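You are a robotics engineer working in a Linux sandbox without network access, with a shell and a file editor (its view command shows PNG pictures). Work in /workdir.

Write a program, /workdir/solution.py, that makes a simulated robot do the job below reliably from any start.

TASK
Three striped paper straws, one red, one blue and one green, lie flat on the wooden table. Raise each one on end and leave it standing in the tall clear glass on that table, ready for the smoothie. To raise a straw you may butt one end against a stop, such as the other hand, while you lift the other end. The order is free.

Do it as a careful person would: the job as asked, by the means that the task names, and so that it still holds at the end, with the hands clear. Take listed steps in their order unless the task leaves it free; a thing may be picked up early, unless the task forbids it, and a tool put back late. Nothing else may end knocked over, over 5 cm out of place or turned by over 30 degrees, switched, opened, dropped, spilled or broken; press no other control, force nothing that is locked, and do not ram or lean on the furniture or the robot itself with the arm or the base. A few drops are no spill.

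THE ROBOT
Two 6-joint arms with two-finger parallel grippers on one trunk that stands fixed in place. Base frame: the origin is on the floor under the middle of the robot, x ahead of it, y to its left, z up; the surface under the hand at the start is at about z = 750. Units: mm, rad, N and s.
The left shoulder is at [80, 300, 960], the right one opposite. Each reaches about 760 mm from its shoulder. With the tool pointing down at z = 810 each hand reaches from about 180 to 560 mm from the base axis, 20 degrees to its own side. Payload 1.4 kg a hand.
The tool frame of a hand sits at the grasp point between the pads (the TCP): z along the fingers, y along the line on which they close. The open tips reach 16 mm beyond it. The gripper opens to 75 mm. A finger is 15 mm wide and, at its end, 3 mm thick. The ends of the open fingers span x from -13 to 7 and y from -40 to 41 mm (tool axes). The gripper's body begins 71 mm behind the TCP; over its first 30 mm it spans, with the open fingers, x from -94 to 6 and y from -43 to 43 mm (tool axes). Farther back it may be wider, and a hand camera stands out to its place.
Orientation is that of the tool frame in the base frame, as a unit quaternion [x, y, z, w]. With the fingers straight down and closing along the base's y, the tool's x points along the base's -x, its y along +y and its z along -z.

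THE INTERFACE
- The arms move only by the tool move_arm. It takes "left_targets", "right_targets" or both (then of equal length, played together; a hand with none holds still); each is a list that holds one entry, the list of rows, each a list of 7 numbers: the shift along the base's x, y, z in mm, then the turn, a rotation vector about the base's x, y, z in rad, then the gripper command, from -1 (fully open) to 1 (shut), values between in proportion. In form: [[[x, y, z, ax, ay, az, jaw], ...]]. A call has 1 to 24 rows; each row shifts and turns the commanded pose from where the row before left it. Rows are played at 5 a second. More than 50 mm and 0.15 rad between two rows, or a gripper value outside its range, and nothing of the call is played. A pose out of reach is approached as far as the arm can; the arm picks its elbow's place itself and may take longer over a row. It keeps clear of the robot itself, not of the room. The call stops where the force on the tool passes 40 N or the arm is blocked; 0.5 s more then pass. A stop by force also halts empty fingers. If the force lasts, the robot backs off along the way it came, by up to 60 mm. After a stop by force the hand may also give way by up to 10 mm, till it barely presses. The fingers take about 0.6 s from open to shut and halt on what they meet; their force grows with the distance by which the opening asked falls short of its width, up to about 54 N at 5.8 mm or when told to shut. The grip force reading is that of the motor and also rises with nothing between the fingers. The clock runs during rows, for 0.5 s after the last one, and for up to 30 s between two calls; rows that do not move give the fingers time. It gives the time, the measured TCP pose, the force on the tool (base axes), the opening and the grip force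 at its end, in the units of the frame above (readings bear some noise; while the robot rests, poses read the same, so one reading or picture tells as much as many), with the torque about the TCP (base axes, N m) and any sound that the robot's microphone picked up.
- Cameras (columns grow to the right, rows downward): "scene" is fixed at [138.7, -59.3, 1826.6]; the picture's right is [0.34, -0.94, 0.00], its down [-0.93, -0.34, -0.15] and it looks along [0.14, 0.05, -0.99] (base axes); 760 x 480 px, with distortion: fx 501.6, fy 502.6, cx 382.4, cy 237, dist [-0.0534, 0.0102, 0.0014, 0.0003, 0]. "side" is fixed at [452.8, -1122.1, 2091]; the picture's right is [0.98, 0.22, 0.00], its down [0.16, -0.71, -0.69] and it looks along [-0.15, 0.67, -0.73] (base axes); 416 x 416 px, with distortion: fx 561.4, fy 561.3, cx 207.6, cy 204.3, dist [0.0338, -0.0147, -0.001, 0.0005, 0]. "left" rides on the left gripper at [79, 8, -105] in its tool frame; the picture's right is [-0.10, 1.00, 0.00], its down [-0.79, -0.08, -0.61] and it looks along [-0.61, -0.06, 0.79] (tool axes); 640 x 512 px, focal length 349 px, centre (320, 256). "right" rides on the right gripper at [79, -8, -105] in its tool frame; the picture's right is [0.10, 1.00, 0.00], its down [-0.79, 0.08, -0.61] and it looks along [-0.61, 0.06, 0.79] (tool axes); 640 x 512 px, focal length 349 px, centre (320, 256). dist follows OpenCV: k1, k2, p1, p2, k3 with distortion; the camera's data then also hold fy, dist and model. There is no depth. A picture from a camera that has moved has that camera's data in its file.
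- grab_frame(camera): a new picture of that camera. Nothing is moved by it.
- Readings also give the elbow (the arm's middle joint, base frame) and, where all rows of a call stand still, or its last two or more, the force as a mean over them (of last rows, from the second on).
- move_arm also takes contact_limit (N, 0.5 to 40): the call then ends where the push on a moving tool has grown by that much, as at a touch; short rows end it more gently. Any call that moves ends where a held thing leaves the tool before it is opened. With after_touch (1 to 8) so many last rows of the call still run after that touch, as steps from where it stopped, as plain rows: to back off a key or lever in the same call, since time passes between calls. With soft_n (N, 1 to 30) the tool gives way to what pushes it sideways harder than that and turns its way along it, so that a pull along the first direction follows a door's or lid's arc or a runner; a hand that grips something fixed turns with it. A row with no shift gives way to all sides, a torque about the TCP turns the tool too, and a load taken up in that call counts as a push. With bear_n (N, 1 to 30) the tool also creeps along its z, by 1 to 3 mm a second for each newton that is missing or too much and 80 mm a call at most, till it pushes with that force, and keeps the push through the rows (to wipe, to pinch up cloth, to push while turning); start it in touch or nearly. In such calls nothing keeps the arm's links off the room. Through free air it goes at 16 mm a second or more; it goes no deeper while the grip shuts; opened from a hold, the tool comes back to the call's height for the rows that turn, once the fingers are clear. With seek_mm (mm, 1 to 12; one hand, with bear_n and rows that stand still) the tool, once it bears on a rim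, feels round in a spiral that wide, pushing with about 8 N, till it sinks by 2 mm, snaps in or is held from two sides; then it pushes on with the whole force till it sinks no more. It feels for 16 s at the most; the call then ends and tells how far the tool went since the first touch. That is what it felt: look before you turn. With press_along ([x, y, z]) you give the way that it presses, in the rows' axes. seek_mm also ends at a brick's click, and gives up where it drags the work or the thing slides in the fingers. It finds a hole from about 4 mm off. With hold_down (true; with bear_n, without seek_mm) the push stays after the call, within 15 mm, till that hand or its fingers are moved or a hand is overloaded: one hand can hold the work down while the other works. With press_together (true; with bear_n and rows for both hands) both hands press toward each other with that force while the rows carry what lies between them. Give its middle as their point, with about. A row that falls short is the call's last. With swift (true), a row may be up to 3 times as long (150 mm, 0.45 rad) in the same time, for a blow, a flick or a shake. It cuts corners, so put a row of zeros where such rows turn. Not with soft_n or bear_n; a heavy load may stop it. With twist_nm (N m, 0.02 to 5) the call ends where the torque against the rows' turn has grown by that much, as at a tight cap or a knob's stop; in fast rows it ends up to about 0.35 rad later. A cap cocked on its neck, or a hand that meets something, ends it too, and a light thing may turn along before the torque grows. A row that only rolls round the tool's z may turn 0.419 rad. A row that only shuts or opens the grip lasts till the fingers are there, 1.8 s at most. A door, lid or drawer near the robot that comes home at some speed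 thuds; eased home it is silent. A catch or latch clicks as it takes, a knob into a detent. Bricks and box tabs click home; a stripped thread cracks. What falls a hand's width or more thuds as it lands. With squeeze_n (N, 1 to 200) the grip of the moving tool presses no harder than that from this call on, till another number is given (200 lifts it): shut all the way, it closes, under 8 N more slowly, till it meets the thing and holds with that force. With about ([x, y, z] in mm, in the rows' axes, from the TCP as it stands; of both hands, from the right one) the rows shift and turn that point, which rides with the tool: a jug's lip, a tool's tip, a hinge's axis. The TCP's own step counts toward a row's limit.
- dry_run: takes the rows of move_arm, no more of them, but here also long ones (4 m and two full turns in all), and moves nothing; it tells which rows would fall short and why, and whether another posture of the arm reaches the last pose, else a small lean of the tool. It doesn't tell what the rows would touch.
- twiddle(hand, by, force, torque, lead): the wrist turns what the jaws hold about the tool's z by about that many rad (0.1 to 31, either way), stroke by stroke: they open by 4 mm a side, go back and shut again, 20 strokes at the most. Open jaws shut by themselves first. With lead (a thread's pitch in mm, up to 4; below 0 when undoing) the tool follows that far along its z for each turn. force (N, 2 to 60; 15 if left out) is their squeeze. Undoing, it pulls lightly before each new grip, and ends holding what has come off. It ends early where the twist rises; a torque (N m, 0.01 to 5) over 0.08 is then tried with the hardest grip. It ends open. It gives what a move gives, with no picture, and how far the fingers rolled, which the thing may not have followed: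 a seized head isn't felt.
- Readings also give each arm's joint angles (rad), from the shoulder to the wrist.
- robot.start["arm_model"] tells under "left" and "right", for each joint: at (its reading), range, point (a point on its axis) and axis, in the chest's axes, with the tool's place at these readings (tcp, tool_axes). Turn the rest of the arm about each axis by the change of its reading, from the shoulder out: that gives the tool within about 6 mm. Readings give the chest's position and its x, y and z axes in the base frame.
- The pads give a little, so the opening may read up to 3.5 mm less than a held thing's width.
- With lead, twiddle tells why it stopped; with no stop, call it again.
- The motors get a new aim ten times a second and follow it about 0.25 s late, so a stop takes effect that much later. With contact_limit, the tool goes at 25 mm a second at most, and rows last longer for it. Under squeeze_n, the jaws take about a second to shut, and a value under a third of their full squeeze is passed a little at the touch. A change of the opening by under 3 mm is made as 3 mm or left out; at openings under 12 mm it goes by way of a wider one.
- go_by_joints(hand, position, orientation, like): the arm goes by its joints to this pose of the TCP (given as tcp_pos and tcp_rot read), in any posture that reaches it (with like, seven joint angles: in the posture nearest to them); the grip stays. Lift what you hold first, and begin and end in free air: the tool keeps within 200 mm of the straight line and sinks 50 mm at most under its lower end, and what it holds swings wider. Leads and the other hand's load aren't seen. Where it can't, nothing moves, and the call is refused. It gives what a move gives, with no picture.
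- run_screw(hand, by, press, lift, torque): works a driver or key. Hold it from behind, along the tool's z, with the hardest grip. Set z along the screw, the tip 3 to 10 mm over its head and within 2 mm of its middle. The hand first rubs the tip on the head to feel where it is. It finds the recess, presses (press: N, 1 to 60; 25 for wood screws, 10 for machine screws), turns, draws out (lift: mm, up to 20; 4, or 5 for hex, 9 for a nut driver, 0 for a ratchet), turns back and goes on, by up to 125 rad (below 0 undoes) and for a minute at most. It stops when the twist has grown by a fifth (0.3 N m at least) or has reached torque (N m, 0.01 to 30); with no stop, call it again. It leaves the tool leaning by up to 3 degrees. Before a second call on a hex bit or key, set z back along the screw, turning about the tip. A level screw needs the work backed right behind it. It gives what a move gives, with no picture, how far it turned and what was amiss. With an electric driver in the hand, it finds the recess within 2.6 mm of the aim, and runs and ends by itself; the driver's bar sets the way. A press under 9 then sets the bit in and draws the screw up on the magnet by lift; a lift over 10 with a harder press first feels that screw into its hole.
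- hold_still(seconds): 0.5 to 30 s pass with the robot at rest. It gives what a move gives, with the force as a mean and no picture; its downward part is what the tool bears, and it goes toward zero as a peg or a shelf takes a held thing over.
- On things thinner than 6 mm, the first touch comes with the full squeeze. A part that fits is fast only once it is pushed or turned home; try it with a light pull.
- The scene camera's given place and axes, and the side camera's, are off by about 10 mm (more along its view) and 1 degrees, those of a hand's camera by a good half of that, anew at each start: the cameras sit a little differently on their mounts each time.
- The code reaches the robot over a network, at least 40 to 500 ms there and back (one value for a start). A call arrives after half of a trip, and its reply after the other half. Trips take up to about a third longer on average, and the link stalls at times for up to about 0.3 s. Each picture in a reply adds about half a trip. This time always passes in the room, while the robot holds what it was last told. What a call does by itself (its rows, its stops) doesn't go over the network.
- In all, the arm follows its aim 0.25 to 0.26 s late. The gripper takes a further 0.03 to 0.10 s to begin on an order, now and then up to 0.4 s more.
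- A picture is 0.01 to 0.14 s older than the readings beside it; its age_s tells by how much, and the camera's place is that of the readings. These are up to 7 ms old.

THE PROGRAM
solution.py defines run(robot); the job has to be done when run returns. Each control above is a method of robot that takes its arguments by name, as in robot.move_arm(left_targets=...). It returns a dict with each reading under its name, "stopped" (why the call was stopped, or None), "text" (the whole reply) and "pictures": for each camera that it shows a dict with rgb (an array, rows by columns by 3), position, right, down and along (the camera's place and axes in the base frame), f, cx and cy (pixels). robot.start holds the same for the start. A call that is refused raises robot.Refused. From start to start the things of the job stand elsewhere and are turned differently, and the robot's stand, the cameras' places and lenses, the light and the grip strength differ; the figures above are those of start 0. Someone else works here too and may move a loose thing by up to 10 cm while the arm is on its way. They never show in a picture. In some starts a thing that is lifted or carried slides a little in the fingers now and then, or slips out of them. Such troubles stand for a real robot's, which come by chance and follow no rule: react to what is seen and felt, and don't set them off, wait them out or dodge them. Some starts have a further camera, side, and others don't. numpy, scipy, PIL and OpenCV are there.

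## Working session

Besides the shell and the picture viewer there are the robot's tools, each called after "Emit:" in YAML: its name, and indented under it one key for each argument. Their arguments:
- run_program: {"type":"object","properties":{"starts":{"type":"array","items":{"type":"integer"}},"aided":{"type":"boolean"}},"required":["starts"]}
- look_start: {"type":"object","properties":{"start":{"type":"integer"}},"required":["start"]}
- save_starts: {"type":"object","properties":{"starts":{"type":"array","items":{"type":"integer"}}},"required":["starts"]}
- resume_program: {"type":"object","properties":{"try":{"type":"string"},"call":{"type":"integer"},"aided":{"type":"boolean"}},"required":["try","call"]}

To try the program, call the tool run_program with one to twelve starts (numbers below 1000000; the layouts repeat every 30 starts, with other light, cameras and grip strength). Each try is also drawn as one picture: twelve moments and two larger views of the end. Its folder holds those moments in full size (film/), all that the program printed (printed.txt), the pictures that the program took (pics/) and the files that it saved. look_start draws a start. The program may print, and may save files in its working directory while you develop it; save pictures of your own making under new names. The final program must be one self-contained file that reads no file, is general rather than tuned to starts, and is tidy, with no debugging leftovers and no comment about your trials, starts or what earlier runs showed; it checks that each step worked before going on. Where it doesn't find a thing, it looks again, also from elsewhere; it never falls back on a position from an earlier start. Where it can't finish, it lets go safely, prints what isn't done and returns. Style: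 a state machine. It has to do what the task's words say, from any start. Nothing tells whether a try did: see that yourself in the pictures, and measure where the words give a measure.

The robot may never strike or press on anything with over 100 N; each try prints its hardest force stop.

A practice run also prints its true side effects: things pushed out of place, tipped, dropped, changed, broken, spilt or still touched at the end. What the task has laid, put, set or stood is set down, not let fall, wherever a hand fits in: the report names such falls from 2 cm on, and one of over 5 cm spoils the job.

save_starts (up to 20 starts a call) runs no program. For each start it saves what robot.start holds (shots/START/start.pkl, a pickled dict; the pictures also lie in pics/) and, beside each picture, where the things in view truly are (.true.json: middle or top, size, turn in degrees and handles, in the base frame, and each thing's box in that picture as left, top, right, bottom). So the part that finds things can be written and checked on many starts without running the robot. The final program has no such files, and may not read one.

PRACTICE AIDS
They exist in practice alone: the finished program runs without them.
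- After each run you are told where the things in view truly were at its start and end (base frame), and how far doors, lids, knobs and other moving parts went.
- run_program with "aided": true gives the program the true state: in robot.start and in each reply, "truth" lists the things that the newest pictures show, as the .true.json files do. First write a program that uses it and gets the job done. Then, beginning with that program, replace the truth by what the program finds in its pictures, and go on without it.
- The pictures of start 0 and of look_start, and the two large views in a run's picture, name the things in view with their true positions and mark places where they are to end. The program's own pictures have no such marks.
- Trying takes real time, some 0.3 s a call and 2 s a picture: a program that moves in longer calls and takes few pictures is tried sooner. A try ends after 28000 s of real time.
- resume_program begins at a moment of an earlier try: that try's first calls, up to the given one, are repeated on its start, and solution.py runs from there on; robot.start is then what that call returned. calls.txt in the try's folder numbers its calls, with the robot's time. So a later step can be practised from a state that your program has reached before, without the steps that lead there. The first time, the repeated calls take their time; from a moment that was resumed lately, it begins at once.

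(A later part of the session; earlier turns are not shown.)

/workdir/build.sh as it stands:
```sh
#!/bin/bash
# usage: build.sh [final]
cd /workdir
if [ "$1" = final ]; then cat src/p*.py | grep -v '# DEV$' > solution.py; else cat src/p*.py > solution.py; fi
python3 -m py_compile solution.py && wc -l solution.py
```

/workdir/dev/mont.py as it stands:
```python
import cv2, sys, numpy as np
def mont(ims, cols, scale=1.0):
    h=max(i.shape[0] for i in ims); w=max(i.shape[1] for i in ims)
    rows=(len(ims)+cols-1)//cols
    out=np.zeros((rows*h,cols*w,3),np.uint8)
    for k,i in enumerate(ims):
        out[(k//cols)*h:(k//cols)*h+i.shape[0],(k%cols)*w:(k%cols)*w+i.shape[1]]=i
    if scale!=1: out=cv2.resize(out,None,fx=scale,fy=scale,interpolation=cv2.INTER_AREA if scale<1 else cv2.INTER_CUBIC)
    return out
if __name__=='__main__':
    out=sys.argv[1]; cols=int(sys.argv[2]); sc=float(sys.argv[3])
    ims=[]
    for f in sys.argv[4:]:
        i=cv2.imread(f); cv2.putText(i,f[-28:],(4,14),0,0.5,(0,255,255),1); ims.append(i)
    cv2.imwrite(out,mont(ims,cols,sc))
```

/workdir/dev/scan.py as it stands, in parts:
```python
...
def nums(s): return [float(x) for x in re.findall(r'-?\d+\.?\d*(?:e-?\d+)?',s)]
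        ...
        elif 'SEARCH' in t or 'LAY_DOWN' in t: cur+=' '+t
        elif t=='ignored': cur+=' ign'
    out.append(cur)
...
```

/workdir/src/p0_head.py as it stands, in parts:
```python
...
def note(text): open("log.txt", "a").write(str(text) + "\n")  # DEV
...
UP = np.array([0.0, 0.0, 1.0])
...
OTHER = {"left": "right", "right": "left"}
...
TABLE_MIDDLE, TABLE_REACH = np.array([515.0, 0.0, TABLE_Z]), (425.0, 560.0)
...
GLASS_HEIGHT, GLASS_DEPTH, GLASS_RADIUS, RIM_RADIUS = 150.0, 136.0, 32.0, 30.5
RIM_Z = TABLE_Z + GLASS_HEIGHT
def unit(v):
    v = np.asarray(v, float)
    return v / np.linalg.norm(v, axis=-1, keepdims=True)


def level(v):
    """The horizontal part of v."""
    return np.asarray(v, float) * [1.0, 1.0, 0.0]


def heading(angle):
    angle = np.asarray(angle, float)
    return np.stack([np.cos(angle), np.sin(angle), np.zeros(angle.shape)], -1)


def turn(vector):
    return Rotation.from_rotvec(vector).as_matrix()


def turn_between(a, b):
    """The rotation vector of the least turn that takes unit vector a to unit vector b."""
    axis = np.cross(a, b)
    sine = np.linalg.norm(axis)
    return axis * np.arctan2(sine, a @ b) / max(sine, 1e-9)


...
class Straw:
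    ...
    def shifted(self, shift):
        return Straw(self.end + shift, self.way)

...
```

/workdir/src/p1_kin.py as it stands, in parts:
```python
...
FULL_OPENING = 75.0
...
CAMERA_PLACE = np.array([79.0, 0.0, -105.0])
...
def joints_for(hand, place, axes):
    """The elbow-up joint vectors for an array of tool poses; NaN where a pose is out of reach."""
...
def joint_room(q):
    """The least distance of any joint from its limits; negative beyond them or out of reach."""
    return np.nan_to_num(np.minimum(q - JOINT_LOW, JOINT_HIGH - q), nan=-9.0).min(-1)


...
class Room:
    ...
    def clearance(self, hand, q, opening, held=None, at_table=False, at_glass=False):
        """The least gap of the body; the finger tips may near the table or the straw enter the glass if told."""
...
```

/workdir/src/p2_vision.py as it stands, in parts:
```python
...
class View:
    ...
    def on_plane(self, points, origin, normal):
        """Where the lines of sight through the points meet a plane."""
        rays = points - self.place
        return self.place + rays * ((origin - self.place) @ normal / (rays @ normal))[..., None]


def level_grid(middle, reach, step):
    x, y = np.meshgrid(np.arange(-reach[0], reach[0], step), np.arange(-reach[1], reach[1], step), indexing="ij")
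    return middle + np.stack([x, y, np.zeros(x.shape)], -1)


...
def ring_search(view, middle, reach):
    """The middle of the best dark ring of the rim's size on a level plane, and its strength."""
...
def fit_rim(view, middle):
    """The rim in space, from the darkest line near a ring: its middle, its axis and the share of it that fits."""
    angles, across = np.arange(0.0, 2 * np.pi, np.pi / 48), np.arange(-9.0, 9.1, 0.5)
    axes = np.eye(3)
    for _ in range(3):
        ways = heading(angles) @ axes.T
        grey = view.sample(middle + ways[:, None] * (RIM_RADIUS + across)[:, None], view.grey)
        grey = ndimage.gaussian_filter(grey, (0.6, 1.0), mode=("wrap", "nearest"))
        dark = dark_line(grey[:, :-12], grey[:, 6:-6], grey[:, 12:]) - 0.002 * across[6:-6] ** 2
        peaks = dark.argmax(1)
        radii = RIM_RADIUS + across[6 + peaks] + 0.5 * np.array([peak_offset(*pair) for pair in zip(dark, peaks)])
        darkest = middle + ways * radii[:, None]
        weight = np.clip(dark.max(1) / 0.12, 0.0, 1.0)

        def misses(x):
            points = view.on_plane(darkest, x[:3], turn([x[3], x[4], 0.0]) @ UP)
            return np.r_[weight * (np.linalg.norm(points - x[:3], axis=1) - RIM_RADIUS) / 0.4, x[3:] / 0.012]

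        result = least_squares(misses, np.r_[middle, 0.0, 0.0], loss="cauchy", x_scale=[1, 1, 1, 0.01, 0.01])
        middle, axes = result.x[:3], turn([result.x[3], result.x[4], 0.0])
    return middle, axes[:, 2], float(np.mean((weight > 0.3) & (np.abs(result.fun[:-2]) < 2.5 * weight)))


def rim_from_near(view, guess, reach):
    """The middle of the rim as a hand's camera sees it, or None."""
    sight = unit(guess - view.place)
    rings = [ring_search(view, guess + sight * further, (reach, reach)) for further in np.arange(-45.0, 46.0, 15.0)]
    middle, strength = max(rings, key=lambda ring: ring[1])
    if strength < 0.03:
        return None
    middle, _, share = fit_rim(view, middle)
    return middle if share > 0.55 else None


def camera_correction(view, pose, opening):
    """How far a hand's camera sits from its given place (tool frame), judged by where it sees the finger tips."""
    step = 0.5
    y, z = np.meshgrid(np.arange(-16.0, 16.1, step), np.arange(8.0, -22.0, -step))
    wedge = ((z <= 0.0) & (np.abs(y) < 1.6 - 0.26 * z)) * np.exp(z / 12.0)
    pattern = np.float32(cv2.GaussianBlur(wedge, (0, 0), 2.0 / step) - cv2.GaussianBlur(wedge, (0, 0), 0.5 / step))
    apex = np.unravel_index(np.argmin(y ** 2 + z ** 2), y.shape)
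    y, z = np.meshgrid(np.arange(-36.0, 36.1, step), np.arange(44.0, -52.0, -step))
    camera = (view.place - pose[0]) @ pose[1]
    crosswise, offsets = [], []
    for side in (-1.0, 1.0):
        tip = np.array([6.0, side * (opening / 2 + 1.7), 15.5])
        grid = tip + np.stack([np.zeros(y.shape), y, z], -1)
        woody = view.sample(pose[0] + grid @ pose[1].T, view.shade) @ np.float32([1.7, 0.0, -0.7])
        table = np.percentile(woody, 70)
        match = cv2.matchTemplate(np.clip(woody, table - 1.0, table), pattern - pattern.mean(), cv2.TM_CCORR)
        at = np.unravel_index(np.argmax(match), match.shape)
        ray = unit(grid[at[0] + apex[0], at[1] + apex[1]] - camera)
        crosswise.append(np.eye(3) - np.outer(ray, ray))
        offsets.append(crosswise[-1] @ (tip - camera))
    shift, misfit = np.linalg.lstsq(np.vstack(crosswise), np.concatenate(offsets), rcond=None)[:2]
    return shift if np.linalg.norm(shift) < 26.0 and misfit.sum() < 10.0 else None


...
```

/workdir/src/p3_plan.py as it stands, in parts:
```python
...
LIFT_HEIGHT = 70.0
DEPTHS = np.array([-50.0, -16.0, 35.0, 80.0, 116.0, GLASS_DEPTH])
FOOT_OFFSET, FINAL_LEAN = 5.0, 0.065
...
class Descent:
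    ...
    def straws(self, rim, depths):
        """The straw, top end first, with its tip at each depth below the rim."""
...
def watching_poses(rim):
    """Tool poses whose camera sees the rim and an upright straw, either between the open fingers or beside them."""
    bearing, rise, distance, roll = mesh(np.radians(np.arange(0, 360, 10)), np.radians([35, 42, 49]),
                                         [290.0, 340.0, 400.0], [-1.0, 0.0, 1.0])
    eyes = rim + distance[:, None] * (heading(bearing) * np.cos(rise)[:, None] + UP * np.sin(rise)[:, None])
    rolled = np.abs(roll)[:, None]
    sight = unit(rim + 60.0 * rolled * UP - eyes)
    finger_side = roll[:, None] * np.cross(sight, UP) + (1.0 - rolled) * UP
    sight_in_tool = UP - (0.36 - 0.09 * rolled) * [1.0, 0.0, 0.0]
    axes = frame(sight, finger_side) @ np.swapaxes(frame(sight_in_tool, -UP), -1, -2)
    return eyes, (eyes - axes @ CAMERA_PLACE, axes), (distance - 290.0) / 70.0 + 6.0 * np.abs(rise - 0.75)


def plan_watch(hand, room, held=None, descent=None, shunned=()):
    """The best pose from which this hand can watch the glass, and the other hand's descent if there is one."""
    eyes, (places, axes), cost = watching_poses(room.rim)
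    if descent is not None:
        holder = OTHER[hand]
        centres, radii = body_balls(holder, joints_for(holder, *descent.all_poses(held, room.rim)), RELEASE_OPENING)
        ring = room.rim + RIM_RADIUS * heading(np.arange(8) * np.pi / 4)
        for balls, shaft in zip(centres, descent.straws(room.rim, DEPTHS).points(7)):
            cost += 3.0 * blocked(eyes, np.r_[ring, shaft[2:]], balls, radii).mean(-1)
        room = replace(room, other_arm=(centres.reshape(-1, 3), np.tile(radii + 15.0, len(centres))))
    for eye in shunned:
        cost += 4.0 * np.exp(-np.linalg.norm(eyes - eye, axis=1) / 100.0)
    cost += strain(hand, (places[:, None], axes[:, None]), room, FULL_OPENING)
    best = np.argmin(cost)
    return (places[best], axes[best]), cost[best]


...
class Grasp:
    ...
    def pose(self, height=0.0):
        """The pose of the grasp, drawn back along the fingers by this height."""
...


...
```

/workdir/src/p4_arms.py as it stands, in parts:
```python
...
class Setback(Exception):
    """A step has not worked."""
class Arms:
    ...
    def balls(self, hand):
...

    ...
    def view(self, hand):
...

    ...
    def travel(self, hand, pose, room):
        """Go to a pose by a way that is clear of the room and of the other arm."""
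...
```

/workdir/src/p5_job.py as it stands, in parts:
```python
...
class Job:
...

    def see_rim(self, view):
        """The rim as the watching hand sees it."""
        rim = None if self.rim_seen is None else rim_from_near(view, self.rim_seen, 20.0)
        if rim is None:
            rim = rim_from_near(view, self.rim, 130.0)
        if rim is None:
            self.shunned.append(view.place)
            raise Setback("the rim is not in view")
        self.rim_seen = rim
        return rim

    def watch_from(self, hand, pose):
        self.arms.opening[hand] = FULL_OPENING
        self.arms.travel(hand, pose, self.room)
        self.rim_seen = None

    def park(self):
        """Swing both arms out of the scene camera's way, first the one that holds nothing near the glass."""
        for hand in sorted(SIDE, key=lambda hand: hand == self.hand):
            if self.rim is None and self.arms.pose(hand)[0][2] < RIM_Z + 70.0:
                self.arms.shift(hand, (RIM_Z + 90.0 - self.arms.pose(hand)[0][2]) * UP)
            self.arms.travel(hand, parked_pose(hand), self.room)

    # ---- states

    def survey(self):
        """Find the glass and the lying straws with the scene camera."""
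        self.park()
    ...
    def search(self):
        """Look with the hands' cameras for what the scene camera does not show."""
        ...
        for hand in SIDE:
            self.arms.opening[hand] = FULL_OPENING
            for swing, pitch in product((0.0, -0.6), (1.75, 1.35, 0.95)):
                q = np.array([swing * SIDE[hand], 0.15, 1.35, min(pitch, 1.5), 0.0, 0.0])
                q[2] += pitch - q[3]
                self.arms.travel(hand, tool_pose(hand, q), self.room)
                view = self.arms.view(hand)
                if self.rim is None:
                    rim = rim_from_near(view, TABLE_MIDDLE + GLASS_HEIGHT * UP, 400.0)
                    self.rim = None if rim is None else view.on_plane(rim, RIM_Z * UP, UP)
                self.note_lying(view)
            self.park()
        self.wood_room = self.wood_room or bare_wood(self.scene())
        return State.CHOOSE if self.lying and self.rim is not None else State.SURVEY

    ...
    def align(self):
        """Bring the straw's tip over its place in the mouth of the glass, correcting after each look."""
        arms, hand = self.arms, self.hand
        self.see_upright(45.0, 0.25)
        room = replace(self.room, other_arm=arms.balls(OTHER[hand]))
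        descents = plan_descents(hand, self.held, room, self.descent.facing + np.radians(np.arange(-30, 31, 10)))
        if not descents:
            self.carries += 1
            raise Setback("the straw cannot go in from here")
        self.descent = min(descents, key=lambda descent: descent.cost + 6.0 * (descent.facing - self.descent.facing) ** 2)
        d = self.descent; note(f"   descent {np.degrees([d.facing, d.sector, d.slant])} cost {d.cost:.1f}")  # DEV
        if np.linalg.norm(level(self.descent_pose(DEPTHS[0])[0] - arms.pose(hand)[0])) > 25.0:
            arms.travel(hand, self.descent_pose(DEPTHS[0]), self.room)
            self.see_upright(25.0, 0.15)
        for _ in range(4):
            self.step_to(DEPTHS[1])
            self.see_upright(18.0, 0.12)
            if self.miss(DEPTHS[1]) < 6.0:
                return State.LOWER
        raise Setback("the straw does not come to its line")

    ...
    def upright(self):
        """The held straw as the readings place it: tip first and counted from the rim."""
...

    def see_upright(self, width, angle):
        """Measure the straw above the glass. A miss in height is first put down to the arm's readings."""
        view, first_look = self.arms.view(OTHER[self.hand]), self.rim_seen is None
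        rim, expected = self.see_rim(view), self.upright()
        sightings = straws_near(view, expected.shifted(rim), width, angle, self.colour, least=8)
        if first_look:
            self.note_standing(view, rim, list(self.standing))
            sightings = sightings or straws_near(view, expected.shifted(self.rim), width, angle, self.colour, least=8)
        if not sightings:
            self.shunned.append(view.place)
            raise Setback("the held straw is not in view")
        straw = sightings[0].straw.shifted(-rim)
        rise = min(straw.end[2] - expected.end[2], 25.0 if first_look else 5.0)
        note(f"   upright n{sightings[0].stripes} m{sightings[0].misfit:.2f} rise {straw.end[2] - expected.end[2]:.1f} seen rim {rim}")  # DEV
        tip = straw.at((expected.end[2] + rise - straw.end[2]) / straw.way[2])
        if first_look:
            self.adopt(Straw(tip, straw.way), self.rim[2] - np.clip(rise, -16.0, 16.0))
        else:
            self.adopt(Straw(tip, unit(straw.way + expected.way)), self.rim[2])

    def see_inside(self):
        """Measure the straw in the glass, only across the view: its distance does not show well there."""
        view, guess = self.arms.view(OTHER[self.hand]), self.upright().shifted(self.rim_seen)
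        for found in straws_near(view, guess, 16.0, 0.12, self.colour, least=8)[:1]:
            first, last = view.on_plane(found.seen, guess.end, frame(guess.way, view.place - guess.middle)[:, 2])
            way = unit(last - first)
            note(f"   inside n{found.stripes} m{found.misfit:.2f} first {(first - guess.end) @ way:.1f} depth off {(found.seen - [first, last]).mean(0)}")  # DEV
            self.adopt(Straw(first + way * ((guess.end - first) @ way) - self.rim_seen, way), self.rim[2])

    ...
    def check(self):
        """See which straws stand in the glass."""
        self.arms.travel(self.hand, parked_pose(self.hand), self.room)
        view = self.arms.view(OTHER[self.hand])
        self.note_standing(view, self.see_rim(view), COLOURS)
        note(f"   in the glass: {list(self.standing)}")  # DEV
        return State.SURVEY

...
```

View /workdir/v/a.png

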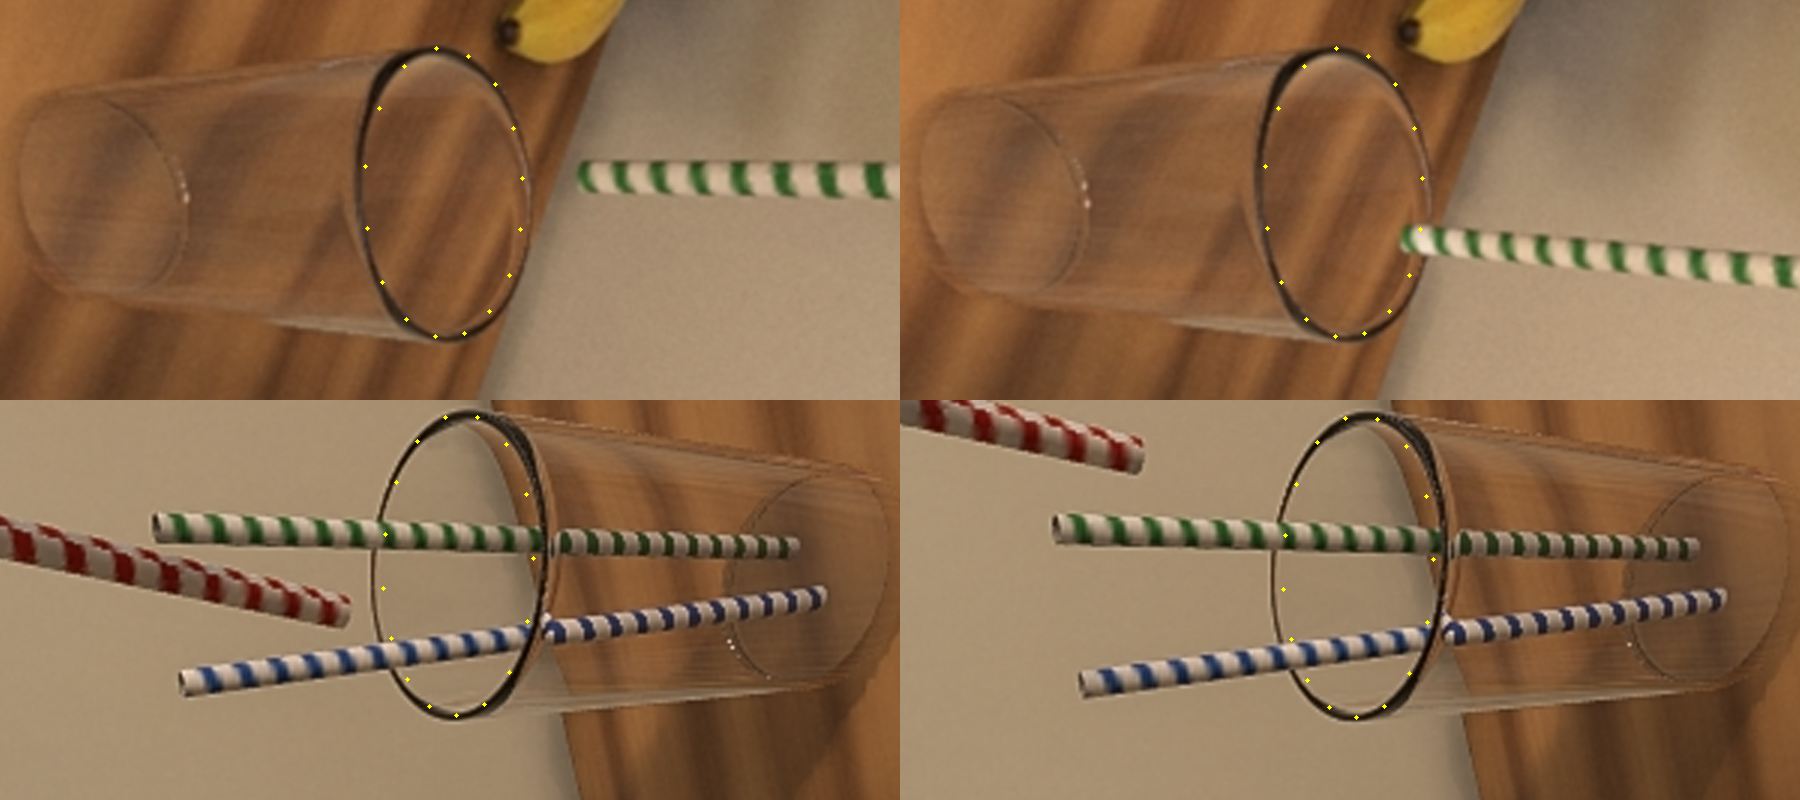

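```bash
cd /workdir && P=runs/008_start9/pics; python3 dev/mont.py v/a.png 3 0.9 $P/186_left.png $P/189_left.png $P/197_left.png
```

```text
(no output)
```

View /workdir/v/a.png

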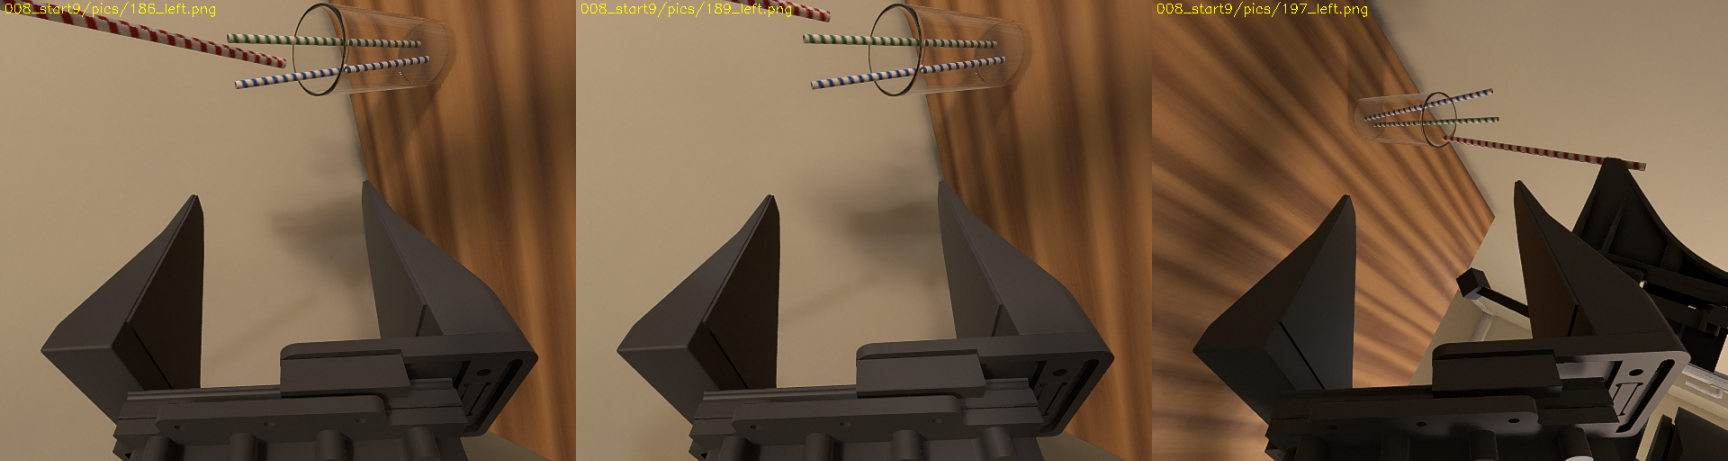

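```bash
cd /workdir && python3 - <<'EOF'
p='src/p2_vision.py'; s=open(p).read()
s=s.replace('''        return self.place + rays * ((origin - self.place) @ normal / (rays @ normal))[..., None]
''','''        return self.place + rays * ((origin - self.place) @ normal / (rays @ normal))[..., None]

    def set_upright(self, point, axis):
        """Correct the camera's pose by a turn about the point, so that what it saw along this axis is vertical."""
        correction = turn(turn_between(axis, UP))
        self.place, self.axes = point + correction @ (self.place - point), correction @ self.axes
''')
s=s.replace('''    axes = np.eye(3)
    for _ in range(3):
        ways = heading(angles) @ axes.T''','''    tilt = np.zeros(2)
    for _ in range(4):
        ways = heading(angles) @ turn([*tilt, 0.0]).T''')
s=s.replace('''x[3:] / 0.012]

        result = least_squares(misses, np.r_[middle, 0.0, 0.0], loss="cauchy", x_scale=[1, 1, 1, 0.01, 0.01])
        middle, axes = result.x[:3], turn([result.x[3], result.x[4], 0.0])
    return middle, axes[:, 2], float(''','''x[3:] / 0.04]

        result = least_squares(misses, np.r_[middle, tilt], loss="cauchy", x_scale=[1, 1, 1, 0.01, 0.01])
        middle, tilt = result.x[:3], result.x[3:]
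    return middle, turn([*tilt, 0.0]) @ UP, float(''')
a=s.index('def rim_from_near'); b=s.index('def camera_correction')
s=s[:a]+'''def rim_from_near(view, guess, reach):
    """The middle and the axis of the rim as a hand's camera sees them, or None."""
    sight = unit(guess - view.place)
    rings = [ring_search(view, guess + sight * further, (reach, reach)) for further in np.arange(-45.0, 46.0, 15.0)]
    fits = [fit_rim(view, middle) for middle, strength in sorted(rings, key=lambda ring: -ring[1])[:4] if strength > 0.03]
    fits = [fit for fit in fits if fit[1][2] > np.cos(0.22) and fit[2] > 0.6]
    note(f"      rim fits {[(np.round(np.degrees(f[1][:2]), 1).tolist(), round(f[2], 2)) for f in fits]}")  # DEV
    return max(fits, key=lambda fit: fit[2])[:2] if fits else None


'''+s[b:]
open(p,'w').write(s)

p='src/p3_plan.py'; s=open(p).read()
s=s.replace("DEPTHS = np.array([-50.0,","DEPTHS = np.array([-60.0,")
s=s.replace("sight_in_tool = UP - (0.36 - 0.09 * rolled) * [1.0, 0.0, 0.0]","sight_in_tool = UP - (0.36 - 0.05 * rolled) * [1.0, 0.0, 0.0]")
s=s.replace('''    eyes, (places, axes), cost = watching_poses(room.rim)
''','''    aside = 0.0 if descent is None else level(descent.straws(room.rim, DEPTHS[:1]).middle[0] - room.rim)
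    eyes, (places, axes), cost = watching_poses(room.rim + aside / 2)
''')
open(p,'w').write(s)

p='src/p5_job.py'; s=open(p).read()
a=s.index('    def see_rim(self, view):'); b=s.index('    def park(self):')
s=s[:a]+'''    def see_rim(self, view):
        """The rim as the watching hand sees it. The view is set upright by it, as the hand's readings are not true."""
        found = self.rim_seen and rim_from_near(view, self.rim_seen[0], 25.0) or rim_from_near(view, self.rim, 130.0)
        if not found:
            self.shunned.append(view.place)
            raise Setback("the rim is not in view")
        self.rim_seen = found
        view.set_upright(*found)
        return found[0]

    def watch_from(self, hand, pose):
        """Go to a watching pose, then turn the hand about its camera till the rim shows where it was meant to."""
        arms, self.rim_seen = self.arms, None
        arms.opening[hand] = FULL_OPENING
        arms.travel(hand, pose, self.room)
        rim = self.see_rim(arms.view(hand))
        place, axes = arms.pose(hand)
        meant = unit((self.rim - pose[0]) @ pose[1] - CAMERA_PLACE)
        spin = turn_between(axes @ meant, unit(rim - place - axes @ CAMERA_PLACE))
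        aimed = turn(spin) @ pose[1]
        aimed = (pose[0] + (pose[1] - aimed) @ CAMERA_PLACE, aimed)
        note(f"   aim off {np.degrees(spin @ axes)}")  # DEV
        q, room = joints_for(hand, *aimed), replace(self.room, other_arm=arms.balls(OTHER[hand]))
        if np.linalg.norm(spin) > 0.08 and joint_room(q) > 0.03 and room.clearance(hand, q, FULL_OPENING) > 20.0:
            arms.travel(hand, aimed, self.room)

'''+s[b:]
s=s.replace('''                    rim = rim_from_near(view, TABLE_MIDDLE + GLASS_HEIGHT * UP, 400.0)
                    self.rim = None if rim is None else view.on_plane(rim, RIM_Z * UP, UP)
''','''                    found = rim_from_near(view, TABLE_MIDDLE + GLASS_HEIGHT * UP, 400.0)
                    self.rim = found and view.on_plane(found[0], RIM_Z * UP, UP)
''')
s=s.replace('''        self.see_upright(45.0, 0.25)
''','''        self.see_upright(45.0, 0.25, first_look=True)
''')
s=s.replace('''    def see_upright(self, width, angle):''','''    def see_upright(self, width, angle, first_look=False):''')
s=s.replace('''        view, first_look = self.arms.view(OTHER[self.hand]), self.rim_seen is None
''','''        view = self.arms.view(OTHER[self.hand])
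''')
s=s.replace("np.clip(rise, -16.0, 16.0)","np.clip(rise, -25.0, 16.0)")
s=s.replace('''        view, guess = self.arms.view(OTHER[self.hand]), self.upright().shifted(self.rim_seen)
''','''        view, (rim, axis) = self.arms.view(OTHER[self.hand]), self.rim_seen
        view.set_upright(rim, axis)
        guess = self.upright().shifted(rim)
''')
s=s.replace("@ way) - self.rim_seen, way), self.rim[2])","@ way) - rim, way), self.rim[2])")
open(p,'w').write(s)
EOF
./build.sh; python3 - <<'EOF'
import re
s=open('/workdir/dev/scan.py').read()
s=s.replace('''m=re.search(r'n(\\d+)',t); cur+=f" I{m[1]}"''','''m=re.search(r'n(\\d+).*off \\[(.*?)\\]',t); cur+=f" I{m[1]}z{-nums(m[2])[2]:.0f}"''')
s=s.replace("        elif t=='ignored'","""        elif t.startswith('aim off'): cur+=f" A{np.linalg.norm(nums(t)):.0f}"
        elif t=='ignored'""")
open('/workdir/dev/scan.py','w').write(s)
EOF
```

```text
1636 solution.py
```

Emit:
run_program:
  starts: [3,9,7,8,10,11]

```text
start 3: the program ran to its end; ended at 375 s after 229 calls; force stops 0; side effects: none; picture: runs/009_start3/film.png
truly, at the start (base frame, mm): paper straw middle [535.0, -103.0, 753.0], turned 126.0 degrees; tall glass middle [636.0, 55.0, 825.0], turned -153.0 degrees; paper straw middle [585.0, 172.0, 753.0], turned 12.0 degrees; paper straw middle [336.0, 97.0, 753.0], turned 28.0 degrees; banana middle [784.0, 300.0, 769.0], turned 90.0 degrees
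truly, at the end (base frame, mm): paper straw middle [645.0, 74.0, 862.0], turned 76.0 degrees; tall glass middle [636.0, 55.0, 825.0], turned -153.0 degrees; paper straw middle [633.0, 75.0, 862.0], turned 93.0 degrees; paper straw middle [642.0, 36.0, 862.0], turned -62.0 degrees
grasp: the fingers have missed the straw
All straws stand in the glass.

start 9: the program ran to its end; ended at 404 s after 241 calls; force stops 0; side effects: none; picture: runs/009_start9/film.png
truly, at the start (base frame, mm): paper straw middle [673.0, -279.0, 753.0], turned 173.0 degrees; tall glass middle [772.0, -19.0, 825.0], turned 23.0 degrees; paper straw middle [607.0, 146.0, 753.0], turned 88.0 degrees; paper straw middle [453.0, -68.0, 753.0], turned 147.0 degrees
truly, at the end (base frame, mm): paper straw middle [772.0, 1.0, 862.0], turned 86.0 degrees; tall glass middle [772.0, -19.0, 825.0], turned 23.0 degrees; paper straw middle [788.0, -29.0, 861.0], turned -19.0 degrees; paper straw middle [782.0, -1.0, 862.0], turned -109.0 degrees
All straws stand in the glass.

start 7: the program ran to its end; ended at 235 s after 150 calls; force stops 0; side effects: none; picture: runs/009_start7/film.png
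truly, at the start (base frame, mm): paper straw middle [405.0, -196.0, 753.0], turned -64.0 degrees; tall glass middle [543.0, 12.0, 825.0], turned -70.0 degrees; paper straw middle [540.0, 219.0, 753.0], turned 114.0 degrees; paper straw middle [330.0, 46.0, 753.0], turned -65.0 degrees; banana middle [703.0, 300.0, 769.0], turned 90.0 degrees
truly, at the end (base frame, mm): paper straw middle [552.0, 30.0, 862.0], turned -115.0 degrees; tall glass middle [543.0, 12.0, 825.0], turned -70.0 degrees; paper straw middle [546.0, -8.0, 862.0], turned -85.0 degrees; paper straw middle [553.0, -6.0, 862.0], turned -81.0 degrees
All straws stand in the glass.

start 8: the program ran to its end; ended at 252 s after 152 calls; force stops 0; side effects: none; picture: runs/009_start8/film.png
truly, at the start (base frame, mm): paper straw middle [398.0, -186.0, 753.0], turned 13.0 degrees; tall glass middle [408.0, -58.0, 825.0], turned 57.0 degrees; paper straw middle [311.0, 124.0, 753.0], turned -113.0 degrees; paper straw middle [228.0, -85.0, 753.0], turned 125.0 degrees; banana middle [600.0, 253.0, 769.0], turned 90.0 degrees
truly, at the end (base frame, mm): paper straw middle [406.0, -38.0, 862.0], turned 95.0 degrees; tall glass middle [408.0, -58.0, 825.0], turned 57.0 degrees; paper straw middle [418.0, -75.0, 862.0], turned -58.0 degrees; paper straw middle [420.0, -38.0, 862.0], turned -125.0 degrees
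All straws stand in the glass.

start 10: the program ran to its end; ended at 289 s after 185 calls; force stops 0; side effects: none; picture: runs/009_start10/film.png
truly, at the start (base frame, mm): paper straw middle [389.0, -168.0, 753.0], turned -180.0 degrees; tall glass middle [491.0, -52.0, 825.0], turned -54.0 degrees; paper straw middle [416.0, 202.0, 753.0], turned 62.0 degrees; paper straw middle [289.0, -22.0, 753.0], turned -12.0 degrees; banana middle [600.0, 331.0, 769.0], turned 90.0 degrees
truly, at the end (base frame, mm): paper straw middle [498.0, -69.0, 861.0], turned 86.0 degrees; tall glass middle [494.0, -51.0, 825.0], turned -56.0 degrees; paper straw middle [490.0, -41.0, 857.0], turned -90.0 degrees; paper straw middle [488.0, -69.0, 861.0], turned -136.0 degrees
All straws stand in the glass.

start 11: the program ran to its end; ended at 262 s after 160 calls; force stops 0; side effects: none; picture: runs/009_start11/film.png
truly, at the start (base frame, mm): paper straw middle [466.0, -175.0, 753.0], turned -110.0 degrees; tall glass middle [685.0, 41.0, 825.0], turned 164.0 degrees; paper straw middle [547.0, 277.0, 753.0], turned 76.0 degrees; paper straw middle [421.0, 49.0, 753.0], turned 41.0 degrees
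truly, at the end (base frame, mm): paper straw middle [682.0, 61.0, 862.0], turned -86.0 degrees; tall glass middle [685.0, 41.0, 825.0], turned 164.0 degrees; paper straw middle [693.0, 22.0, 862.0], turned 124.0 degrees; paper straw middle [699.0, 54.0, 861.0], turned -133.0 degrees
All straws stand in the glass.
```

```bash
cd /workdir && python3 dev/scan.py runs/009_*; grep -B12 -A3 "missed" runs/009_start3/log.txt | cut -c1-170
```

```text
009_start10
  r p0 t0 o20 c0.0 r12:26 r9:2 r9:2 T1,-0,F4 H13/1° H14/-1° A4 U19r-19d8 U20r1d1m2 I20z-1d1m2 I20z-1d0m0 F8 D142 ov20 =0
  l p0 t0 o20 c0.0 b13:18 b10:4 b9:3 T1,-1,F6 H12/0° H13/0° A3 U18r-14d24 U16r0d1 U18r1d1m1 I17z-1d0m1 I15z1d0m1 F7 D136 ov21 =2
  l p0 t0 o100 RELAY c4.6 g15:49 g11:3 g11:1 T1,-1,F3 H12/2° [184] LAY_DOWN F7
  l p0 t10 o20 c2.0 g11:48 g9:5 g9:2 T1,0,F4 H13/10° H15/11° A4 U18r-12d22 U17r-8d0 U18r8d2m3 I18z-0d1m1 I16z1d0m1 F8 D138 ov16 =3
009_start11
  l p0 t0 o20 c0.2 b9:23 b9:2 b9:1 T1,-1,F5 H12/-0° H14/-2° A1 U19r3d9 U19r-1d4m3 I18z0d0m1 I18z2d0m1 F7 D136 ov19 =1
  l p0 t0 o20 c0.0 g11:4 g9:2 g9:1 T0,-1,F5 H13/0° H12/0° A2 U19r0d6 U19r-2d2m2 I18z-0d1m1 I19z1d0m1 F8 D138 ov18 =2
  r p0 t5 o20 c0.4 r12:17 r12:6 r12:3 T5,2,F5 H15/-3° H17/-2° A2 U16r5d25 U20r-1d3m4 I20z-0d0m2 I19z1d1m0 F10 D143 ov18 =3
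009_start3
  l p0 t0 o20 c0.2 g12:8 g10:5 g10:2 T1,-0,F4 H12/-2° H13/-2° A5 U18r-4d9 U18r-3d0m1 I17z-1d0m1 I17z1d0m1 F7 D138 ov17 =1
  r p0 t0 o20 c0.7 r14:29 r10:3 r10:3 T7,4,F2
    !! grasp: the fingers have missed the straw
   
  r p0 t5 o20 c0.8 r12:8 r10:5 r10:5 T4,3,F1 H15/2° H15/2° A7 U19r-24d28 U17r-0d3 U19r-0d1m1 I18z1d1m2 I18z2d1m3 F10 D140 ov19 =2
  l p-10 t0 o155 RELAY c5.6 b22:30 b20:4 b18:4 T1,1,F3 H12/-9° [250] LAY_DOWN F8
  r p0 t0 o20 c0.2 b10:25 b10:3 b9:8 T1,-1,F3 H13/0° H14/1° A7 U18r-19d25 U16r2d3 U18r-2d2m2 I17z0d0m2 I19z-1d0m1 F8 D140 ov19 =3
009_start7
  r p0 t0 o20 c0.0 r12:15 r11:3 r10:3 T2,-0,F4 H13/1° H12/2° A2 U19r-12d1 U19r1d1m2 I19z-0d1m1 I19z2d0m1 F7 D137 ov20 =1
  l p0 t0 o20 c0.2 g13:5 g10:3 g10:3 T1,-1,F6 H13/-1° H13/-1° A3 U17r11d10 U21r-0d0m2 I16z-1d0m2 I12z-17d0m2 F6 D132 ov19 =2
  l p0 t-5 o20 c1.9 b12:8 b10:1 b10:1 T1,-0,F3 H13/1° H13/1° A4 U17r7d14 U18r1d3m1 I17z2d0m1 I17z4d0m1 F6 D133 ov21 =3
009_start8
  l p0 t0 o20 c0.0 b8:37 b10:2 b10:2 T1,-1,F7 H11/-1° H12/-1° A3 U18r5d17 U18r-0d3m3 I16z-0d0m1 I12z1d1m2 F7 D137 ov20 =1 ign
  r p0 t0 o20 c0.5 g12:17 g9:2 g9:2 T1,0,F10 H14/1° H13/0° A2 U19r-2d5 U19r0d1m3 I19z-1d1m3 I19z1d1m3 F7 D137 ov20 =2 ign
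  r p0 t0 o20 c0.9 r8:3 r10:1 r10:1 T5,0,F5 H13/-3° H14/-2° A1 U20r-6d10 U20r-0d1m1 I20z0d1m1 I19z2d0m1 F9 D142 ov20 =3 ign
009_start9
  r p-10 t0 o20 c0.7 g13:5 g10:6 g10:3 T1,1,F5 H14/-9° H15/-9° A7 U18r-21d22 U19r-2d4m4 I18z0d1m2 I18z2d2m2 F8 D138 ov19 =1
  l p-10 t10 o20 c4.7 b9:33 b11:15 b10:5 T1,2,F5 H15/-10° [128] LAY_DOWN F8
  r p-10 t0 o20 c0.5 b8:36 b10:5 b10:3 T1,1,F5 H15/-9° H16/-6° A8 U19r-20d24 U19r0d3m3 I19z-0d1m1 I18z0d0m0 F7 D138 ov22 =2 ign
  r p-20 t0 o175 RELAY c7.3 r22:16 r21:5 r22:2 T3,1,F3 H13/-18° [279] LAY_DOWN F7 ign
  r p0 t0 o20 c0.8 r11:10 r10:5 r10:3 T0,1,F6 H12/0° H14/-1° A7 U19r-20d20 U19r1d1m1 I17z1d4m4 I19z1d3m2 F9 D140 ov21 =3
   lying [475.1 -35.2 753. ] [ 591.8 -193.9  753. ] n22 c0.63
[91] CHOOSE
   plan right at [487.  -51.3 753. ] way [ 0.6 -0.8  0. ] pitch 0 tilt 0 over 20.0 relay False cost 0.7
[91] APPROACH
   seen red n14 m0.08 moved [ 9.8 26.3  6.9] slide 0.0/14.7 slope 0.1 yaw 1.6 z 759.9
   ring [633.   47.5 900. ] 0.115
   seen red n10 m0.07 moved [-2.9  0.3  0.7] slide 0.0/2.0 slope -0.2 yaw -0.2 z 760.6
   ring [643.5  73.  900. ] 0.115
   seen red n10 m0.07 moved [-2.8 -1.  -1.1] slide 0.0/0.9 slope -0.2 yaw 0.1 z 759.5
[111] GRASP
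   touch miss [5.3 4.7 4.5] F [-3.2, -2.3, 2.1]
   closed 0.0 F 36.1
!! grasp: the fingers have missed the straw
[118] RECOVER
[121] SURVEY
   ring [643.5  73.  900. ] 0.114
```

```bash
cd /workdir && grep -v "rim fits\|      miss\|      tip" runs/009_start10/log.txt | cut -c1-170 | sed -n '1,200p' | grep -v "inside\|held n\|closed"
```

```text
   ring [492. -68. 900.] 0.113
[0] SURVEY
   ring [492. -68. 900.] 0.120
   lying [ 291.6 -190.1  753. ] [ 488.5 -187.1  753. ] n22 c0.70
   lying [366.6  97.2 753. ] [457.7 271.9 753. ] n22 c0.70
   lying [194.1 -23.1 753. ] [387.  -62.8 753. ] n21 c0.66
[9] CHOOSE
   plan right at [ 468.5 -187.5  753. ] way [-1. -0. -0.] pitch 0 tilt 0 over 20.0 relay False cost 0.0
[9] APPROACH
   seen red n12 m0.14 moved [ 1.5 26.2  1.2] slide 0.0/2.1 slope -1.0 yaw 0.4 z 754.2
   ring [492. -68. 900.] 0.116
   seen red n9 m0.13 moved [-1.4 -1.4 -1.2] slide 0.0/-1.5 slope -0.7 yaw -0.1 z 753.0
   ring [493.5 -41.  900. ] 0.113
   seen red n9 m0.13 moved [-0.9 -2.  -0.5] slide 0.0/-0.9 slope -0.8 yaw -0.2 z 752.5
[24] GRASP
   touch miss [-0.4  0.4 -0.1] F [-0.2, 0.3, 3.6]
[32] CARRY
   ring [493.5 -42.5 900. ] 0.110
   descent [40. 54.  0.] cost 0.1/0.2 watch [-113.9  182.2  194. ] x [-1.  -0.3  0.2]
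   aim off [3.2 2.2 0.7]
[46] ALIGN
   upright n19 m0.11 rise -18.7 seen rim [488.7 -54.8 908.9]
   descent [40. 54.  0.] cost 0.1
   upright n20 m0.12 rise 0.6 seen rim [488.6 -54.6 909.1]
[50] LOWER
   felt [-4.5 -4.  -4.8 -3.6 -2.9 -4.8 -1.3 -0.4] F [-0.5, 1.6, -1.4]
   tip depth 142.1 spare 50.5
[63] RELEASE
[66] CHECK
   standing? red n15 top [ 56.9 -41.5 -57.6] cross [ 67.5 -44.6   0. ] foot [  42.4  -37.2 -136. ] seen [ -62.9 -210.9]
   in the glass: []
[74] SURVEY
   ring [493.5 -41.  900. ] 0.119
   lying [368.1 123.5 753. ] [459.3 298.1 753. ] n22 c0.69
   lying [195.5   3.1 753. ] [388.5 -36.5 753. ] n21 c0.65
[82] CHOOSE
   plan left at [377.4 141.2 753. ] way [0.5 0.9 0. ] pitch 0 tilt 0 over 20.0 relay False cost 0.0
[82] APPROACH
   seen blue n13 m0.14 moved [  8.6 -15.7   3.3] slide 0.0/9.8 slope 0.6 yaw -0.2 z 756.3
   ring [493.5 -41.  900. ] 0.120
   seen blue n10 m0.09 moved [-4.  -0.5 -1. ] slide 0.0/2.3 slope 0.5 yaw 0.1 z 755.3
   ring [502.5 -57.5 900. ] 0.119
   seen blue n9 m0.14 moved [-1.8  2.4  0.3] slide 0.0/-1.3 slope 0.6 yaw 0.2 z 755.6
[101] GRASP
   touch miss [-0.8  0.2 -1.3] F [-3.9, 1.7, 5.8]
[109] CARRY
   ring [502.5 -57.5 900. ] 0.118
   descent [-40. -54.   0.] cost 0.1/0.2 watch [-171.3 -134.1  194. ] x [-0.8  0.6  0.2]
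   aim off [-0.7  3.4  0.4]
[123] ALIGN
   upright n18 m0.11 rise -14.3 seen rim [488.3 -50.4 908.3]
   descent [-40. -54.   0.] cost 0.1
   upright n16 m0.11 rise 0.1 seen rim [488.4 -50.4 908.2]
   upright n18 m0.15 rise 1.1 seen rim [488.4 -50.4 908.3]
[128] LOWER
   felt [-4.7 -2.2 -5.  -4.3 -3.8 -0.6 -0.3] F [0.7, -0.3, 0.2]
   tip depth 135.8 spare 50.9
[140] RELEASE
[143] CHECK
   standing? red n21 top [15.3 43.  51.3] cross [ 9.7 26.9  0. ] foot [  -5.4  -15.7 -136. ] seen [  46.1 -130.5]
   standing? blue n17 top [  8.1 -28.2  39.2] cross [  6.  -25.4   0. ] foot [  -1.1  -15.8 -136. ] seen [  33.8 -125.1]
   in the glass: ['red', 'blue']
[152] SURVEY
   ring [502.5 -57.5 900. ] 0.106
   lying [204.1 -12.6 753. ] [397.1 -52.2 753. ] n21 c0.66
[158] CHOOSE
   plan left at [299.2 -32.1 753. ] way [-1.   0.2 -0. ] pitch 0 tilt 0 over 100.0 relay True cost 4.6
[158] APPROACH
   seen green n15 m0.09 moved [ 45.3 -17.    3.7] slide -62.0/-14.0 slope -1.5 yaw -0.2 z 756.7
   ring [502.5 -57.5 900. ] 0.112
   seen green n11 m0.09 moved [ 0.6  2.9 -1. ] slide -62.0/-62.0 slope -1.9 yaw 0.1 z 755.7
   ring [547.5 -74.  900. ] 0.113
   seen green n11 m0.10 moved [ 0.1  0.7 -0.4] slide -63.7/-63.7 slope -1.9 yaw 0.0 z 755.3
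[176] GRASP
   touch miss [ 1.3 -0.7 -1. ] F [2.4, -2.7, 2.8]
[184] LAY_DOWN
   ring [547.5 -74.  900. ] 0.115
   lay at Straw(end=array([525.5, 175.1, 753. ]), way=array([-0.3, -1. ,  0. ]))
   ring [547.5 -72.5 900. ] 0.107
   felt [-1.6 -4.6 -2.1 -2.7 -3.3 -0.6 -0.3] F [-3.0, 1.1, 4.2]
[203] SURVEY
   ring [546.  -72.5 900. ] 0.119
   lying [503.1 -95.5 753. ] [561.1  92.8 753. ] n22 c0.60
[210] CHOOSE
   plan left at [555.2  73.7 753. ] way [-0.3 -1.  -0. ] pitch 0 tilt 10 over 20.0 relay False cost 2.0
[210] APPROACH
   seen green n11 m0.21 moved [-46.6  11.3   3.5] slide 0.0/-3.1 slope 0.5 yaw -0.2 z 756.5
   ring [546.  -72.5 900. ] 0.102
   seen green n9 m0.19 moved [-3.1  3.4 -1.3] slide 0.0/2.3 slope 0.5 yaw -0.1 z 755.2
   ring [499.5 -62.  900. ] 0.118
   seen green n9 m0.19 moved [-1.6  0.6  0.1] slide 0.0/0.2 slope 0.5 yaw 0.0 z 755.3
[228] GRASP
   touch miss [ 0.7 -0.6  0.2] F [-3.5, 1.1, 4.5]
[236] CARRY
   ring [502.5 -62.  900. ] 0.115
   descent [-30.   0.   0.] cost 1.8/1.9 watch [-192.8 -102.8  194. ] x [-0.7  0.7  0.2]
   aim off [-0.9  4.3  0.5]
[251] ALIGN
   standing? red n18 top [18.5 42.6 49.8] cross [12.1 27.2  0. ] foot [  -5.4  -14.9 -136. ] seen [  44.7 -131.7]
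   standing? blue n17 top [-28.   28.5  41.3] cross [-19.  17.   0.] foot [  10.5  -21.1 -136. ] seen [  36.1 -114.2]
   upright n18 m0.11 rise -11.6 seen rim [490.1 -49.  911.4]
   descent [-30.   0.   0.] cost 3.3
   upright n17 m0.10 rise -8.4 seen rim [490.  -49.  911.4]
   upright n18 m0.11 rise 8.1 seen rim [489.8 -49.1 911.6]
[257] LOWER
   felt [-5.1 -3.3 -4.7 -2.9 -1.6 -4.9 -0.4 -0.4] F [-0.3, 0.8, 0.1]
   tip depth 138.0 spare 55.9
[271] RELEASE
[274] CHECK
   standing? red n7 top [ 24.3 -28.1  41.3] cross [ 20.4 -20.5   0. ] foot [   7.4    4.5 -136. ] seen [ 35.9 -16.1]
   standing? green n17 top [-16.4 -30.6  54.6] cross [-10.  -23.6   0. ] foot [   5.8   -6.1 -136. ] seen [ 49.2 -90.4]
   standing? blue n20 top [-1.  43.6 42. ] cross [-1.8 27.6  0. ] foot [  -4.2  -24.1 -136. ] seen [  36.9 -128.7]
   in the glass: ['red', 'blue', 'green']
[283] SURVEY
   ring [502.5 -62.  900. ] 0.104
!! All straws stand in the glass.
```

View /workdir/runs/009_start10/film.png

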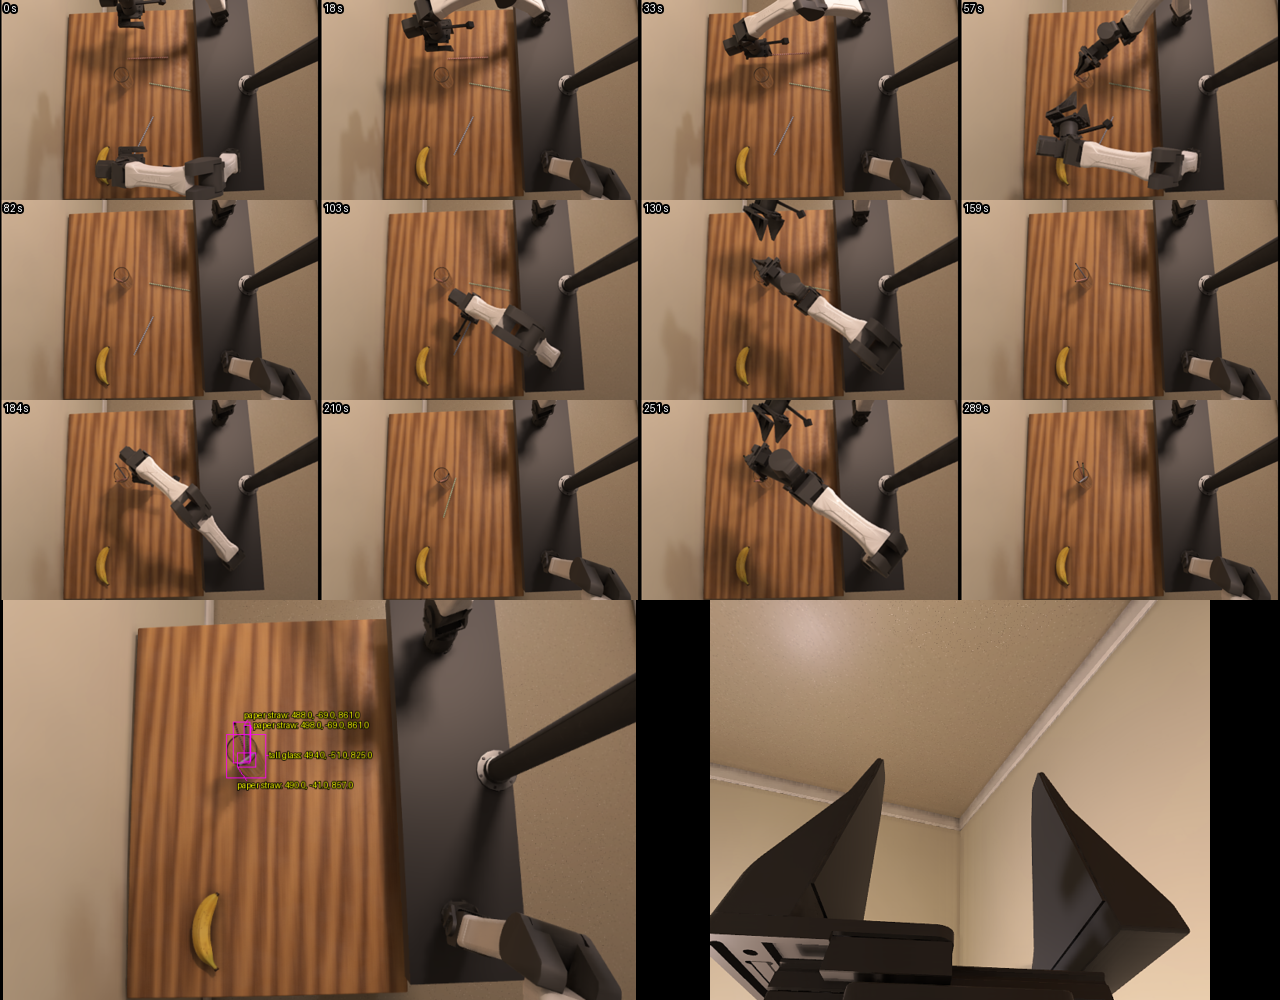

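```bash
cd /workdir && P=runs/009_start10/pics; ls $P/*.png | xargs -n1 basename | tr '\n' ' '
```

```text
000_left.png 000_right.png 000_scene.png 000_side.png 004_scene.png 007_right.png 008_scene.png 010_right.png 011_scene.png 015_right.png 023_right.png 024_scene.png 028_right.png 032_left.png 033_left.png 036_left.png 039_left.png 041_left.png 059_left.png 063_scene.png 067_left.png 068_scene.png 070_left.png 071_scene.png 075_left.png 083_left.png 084_scene.png 088_left.png 090_right.png 091_right.png 094_right.png 097_right.png 099_right.png 102_right.png 118_right.png 121_scene.png 125_left.png 126_scene.png 128_left.png 129_scene.png 132_left.png 138_left.png 139_scene.png 142_scene.png 158_scene.png 161_left.png 162_scene.png 165_left.png 166_scene.png 168_left.png 173_left.png 174_scene.png 178_left.png 181_right.png 182_right.png 185_right.png 188_right.png 190_right.png 192_right.png 209_right.png 211_scene.png 
```

```bash
cd /workdir && P=runs/009_start10/pics; python3 dev/mont.py v/a.png 3 0.9 $P/059_left.png $P/125_left.png $P/128_left.png $P/118_right.png $P/165_left.png $P/182_right.png; grep -A2 -m1 CHECK runs/009_start10/log.txt
```

```text
[66] CHECK
      rim fits [([-2.1, 1.5], 0.83), ([-2.1, 1.5], 0.83), ([-2.1, 1.6], 0.82), ([-2.1, 1.5], 0.82)]
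   standing? red n15 top [ 56.9 -41.5 -57.6] cross [ 67.5 -44.6   0. ] foot [  42.4  -37.2 -136. ] seen [ -62.9 -210.9]
```

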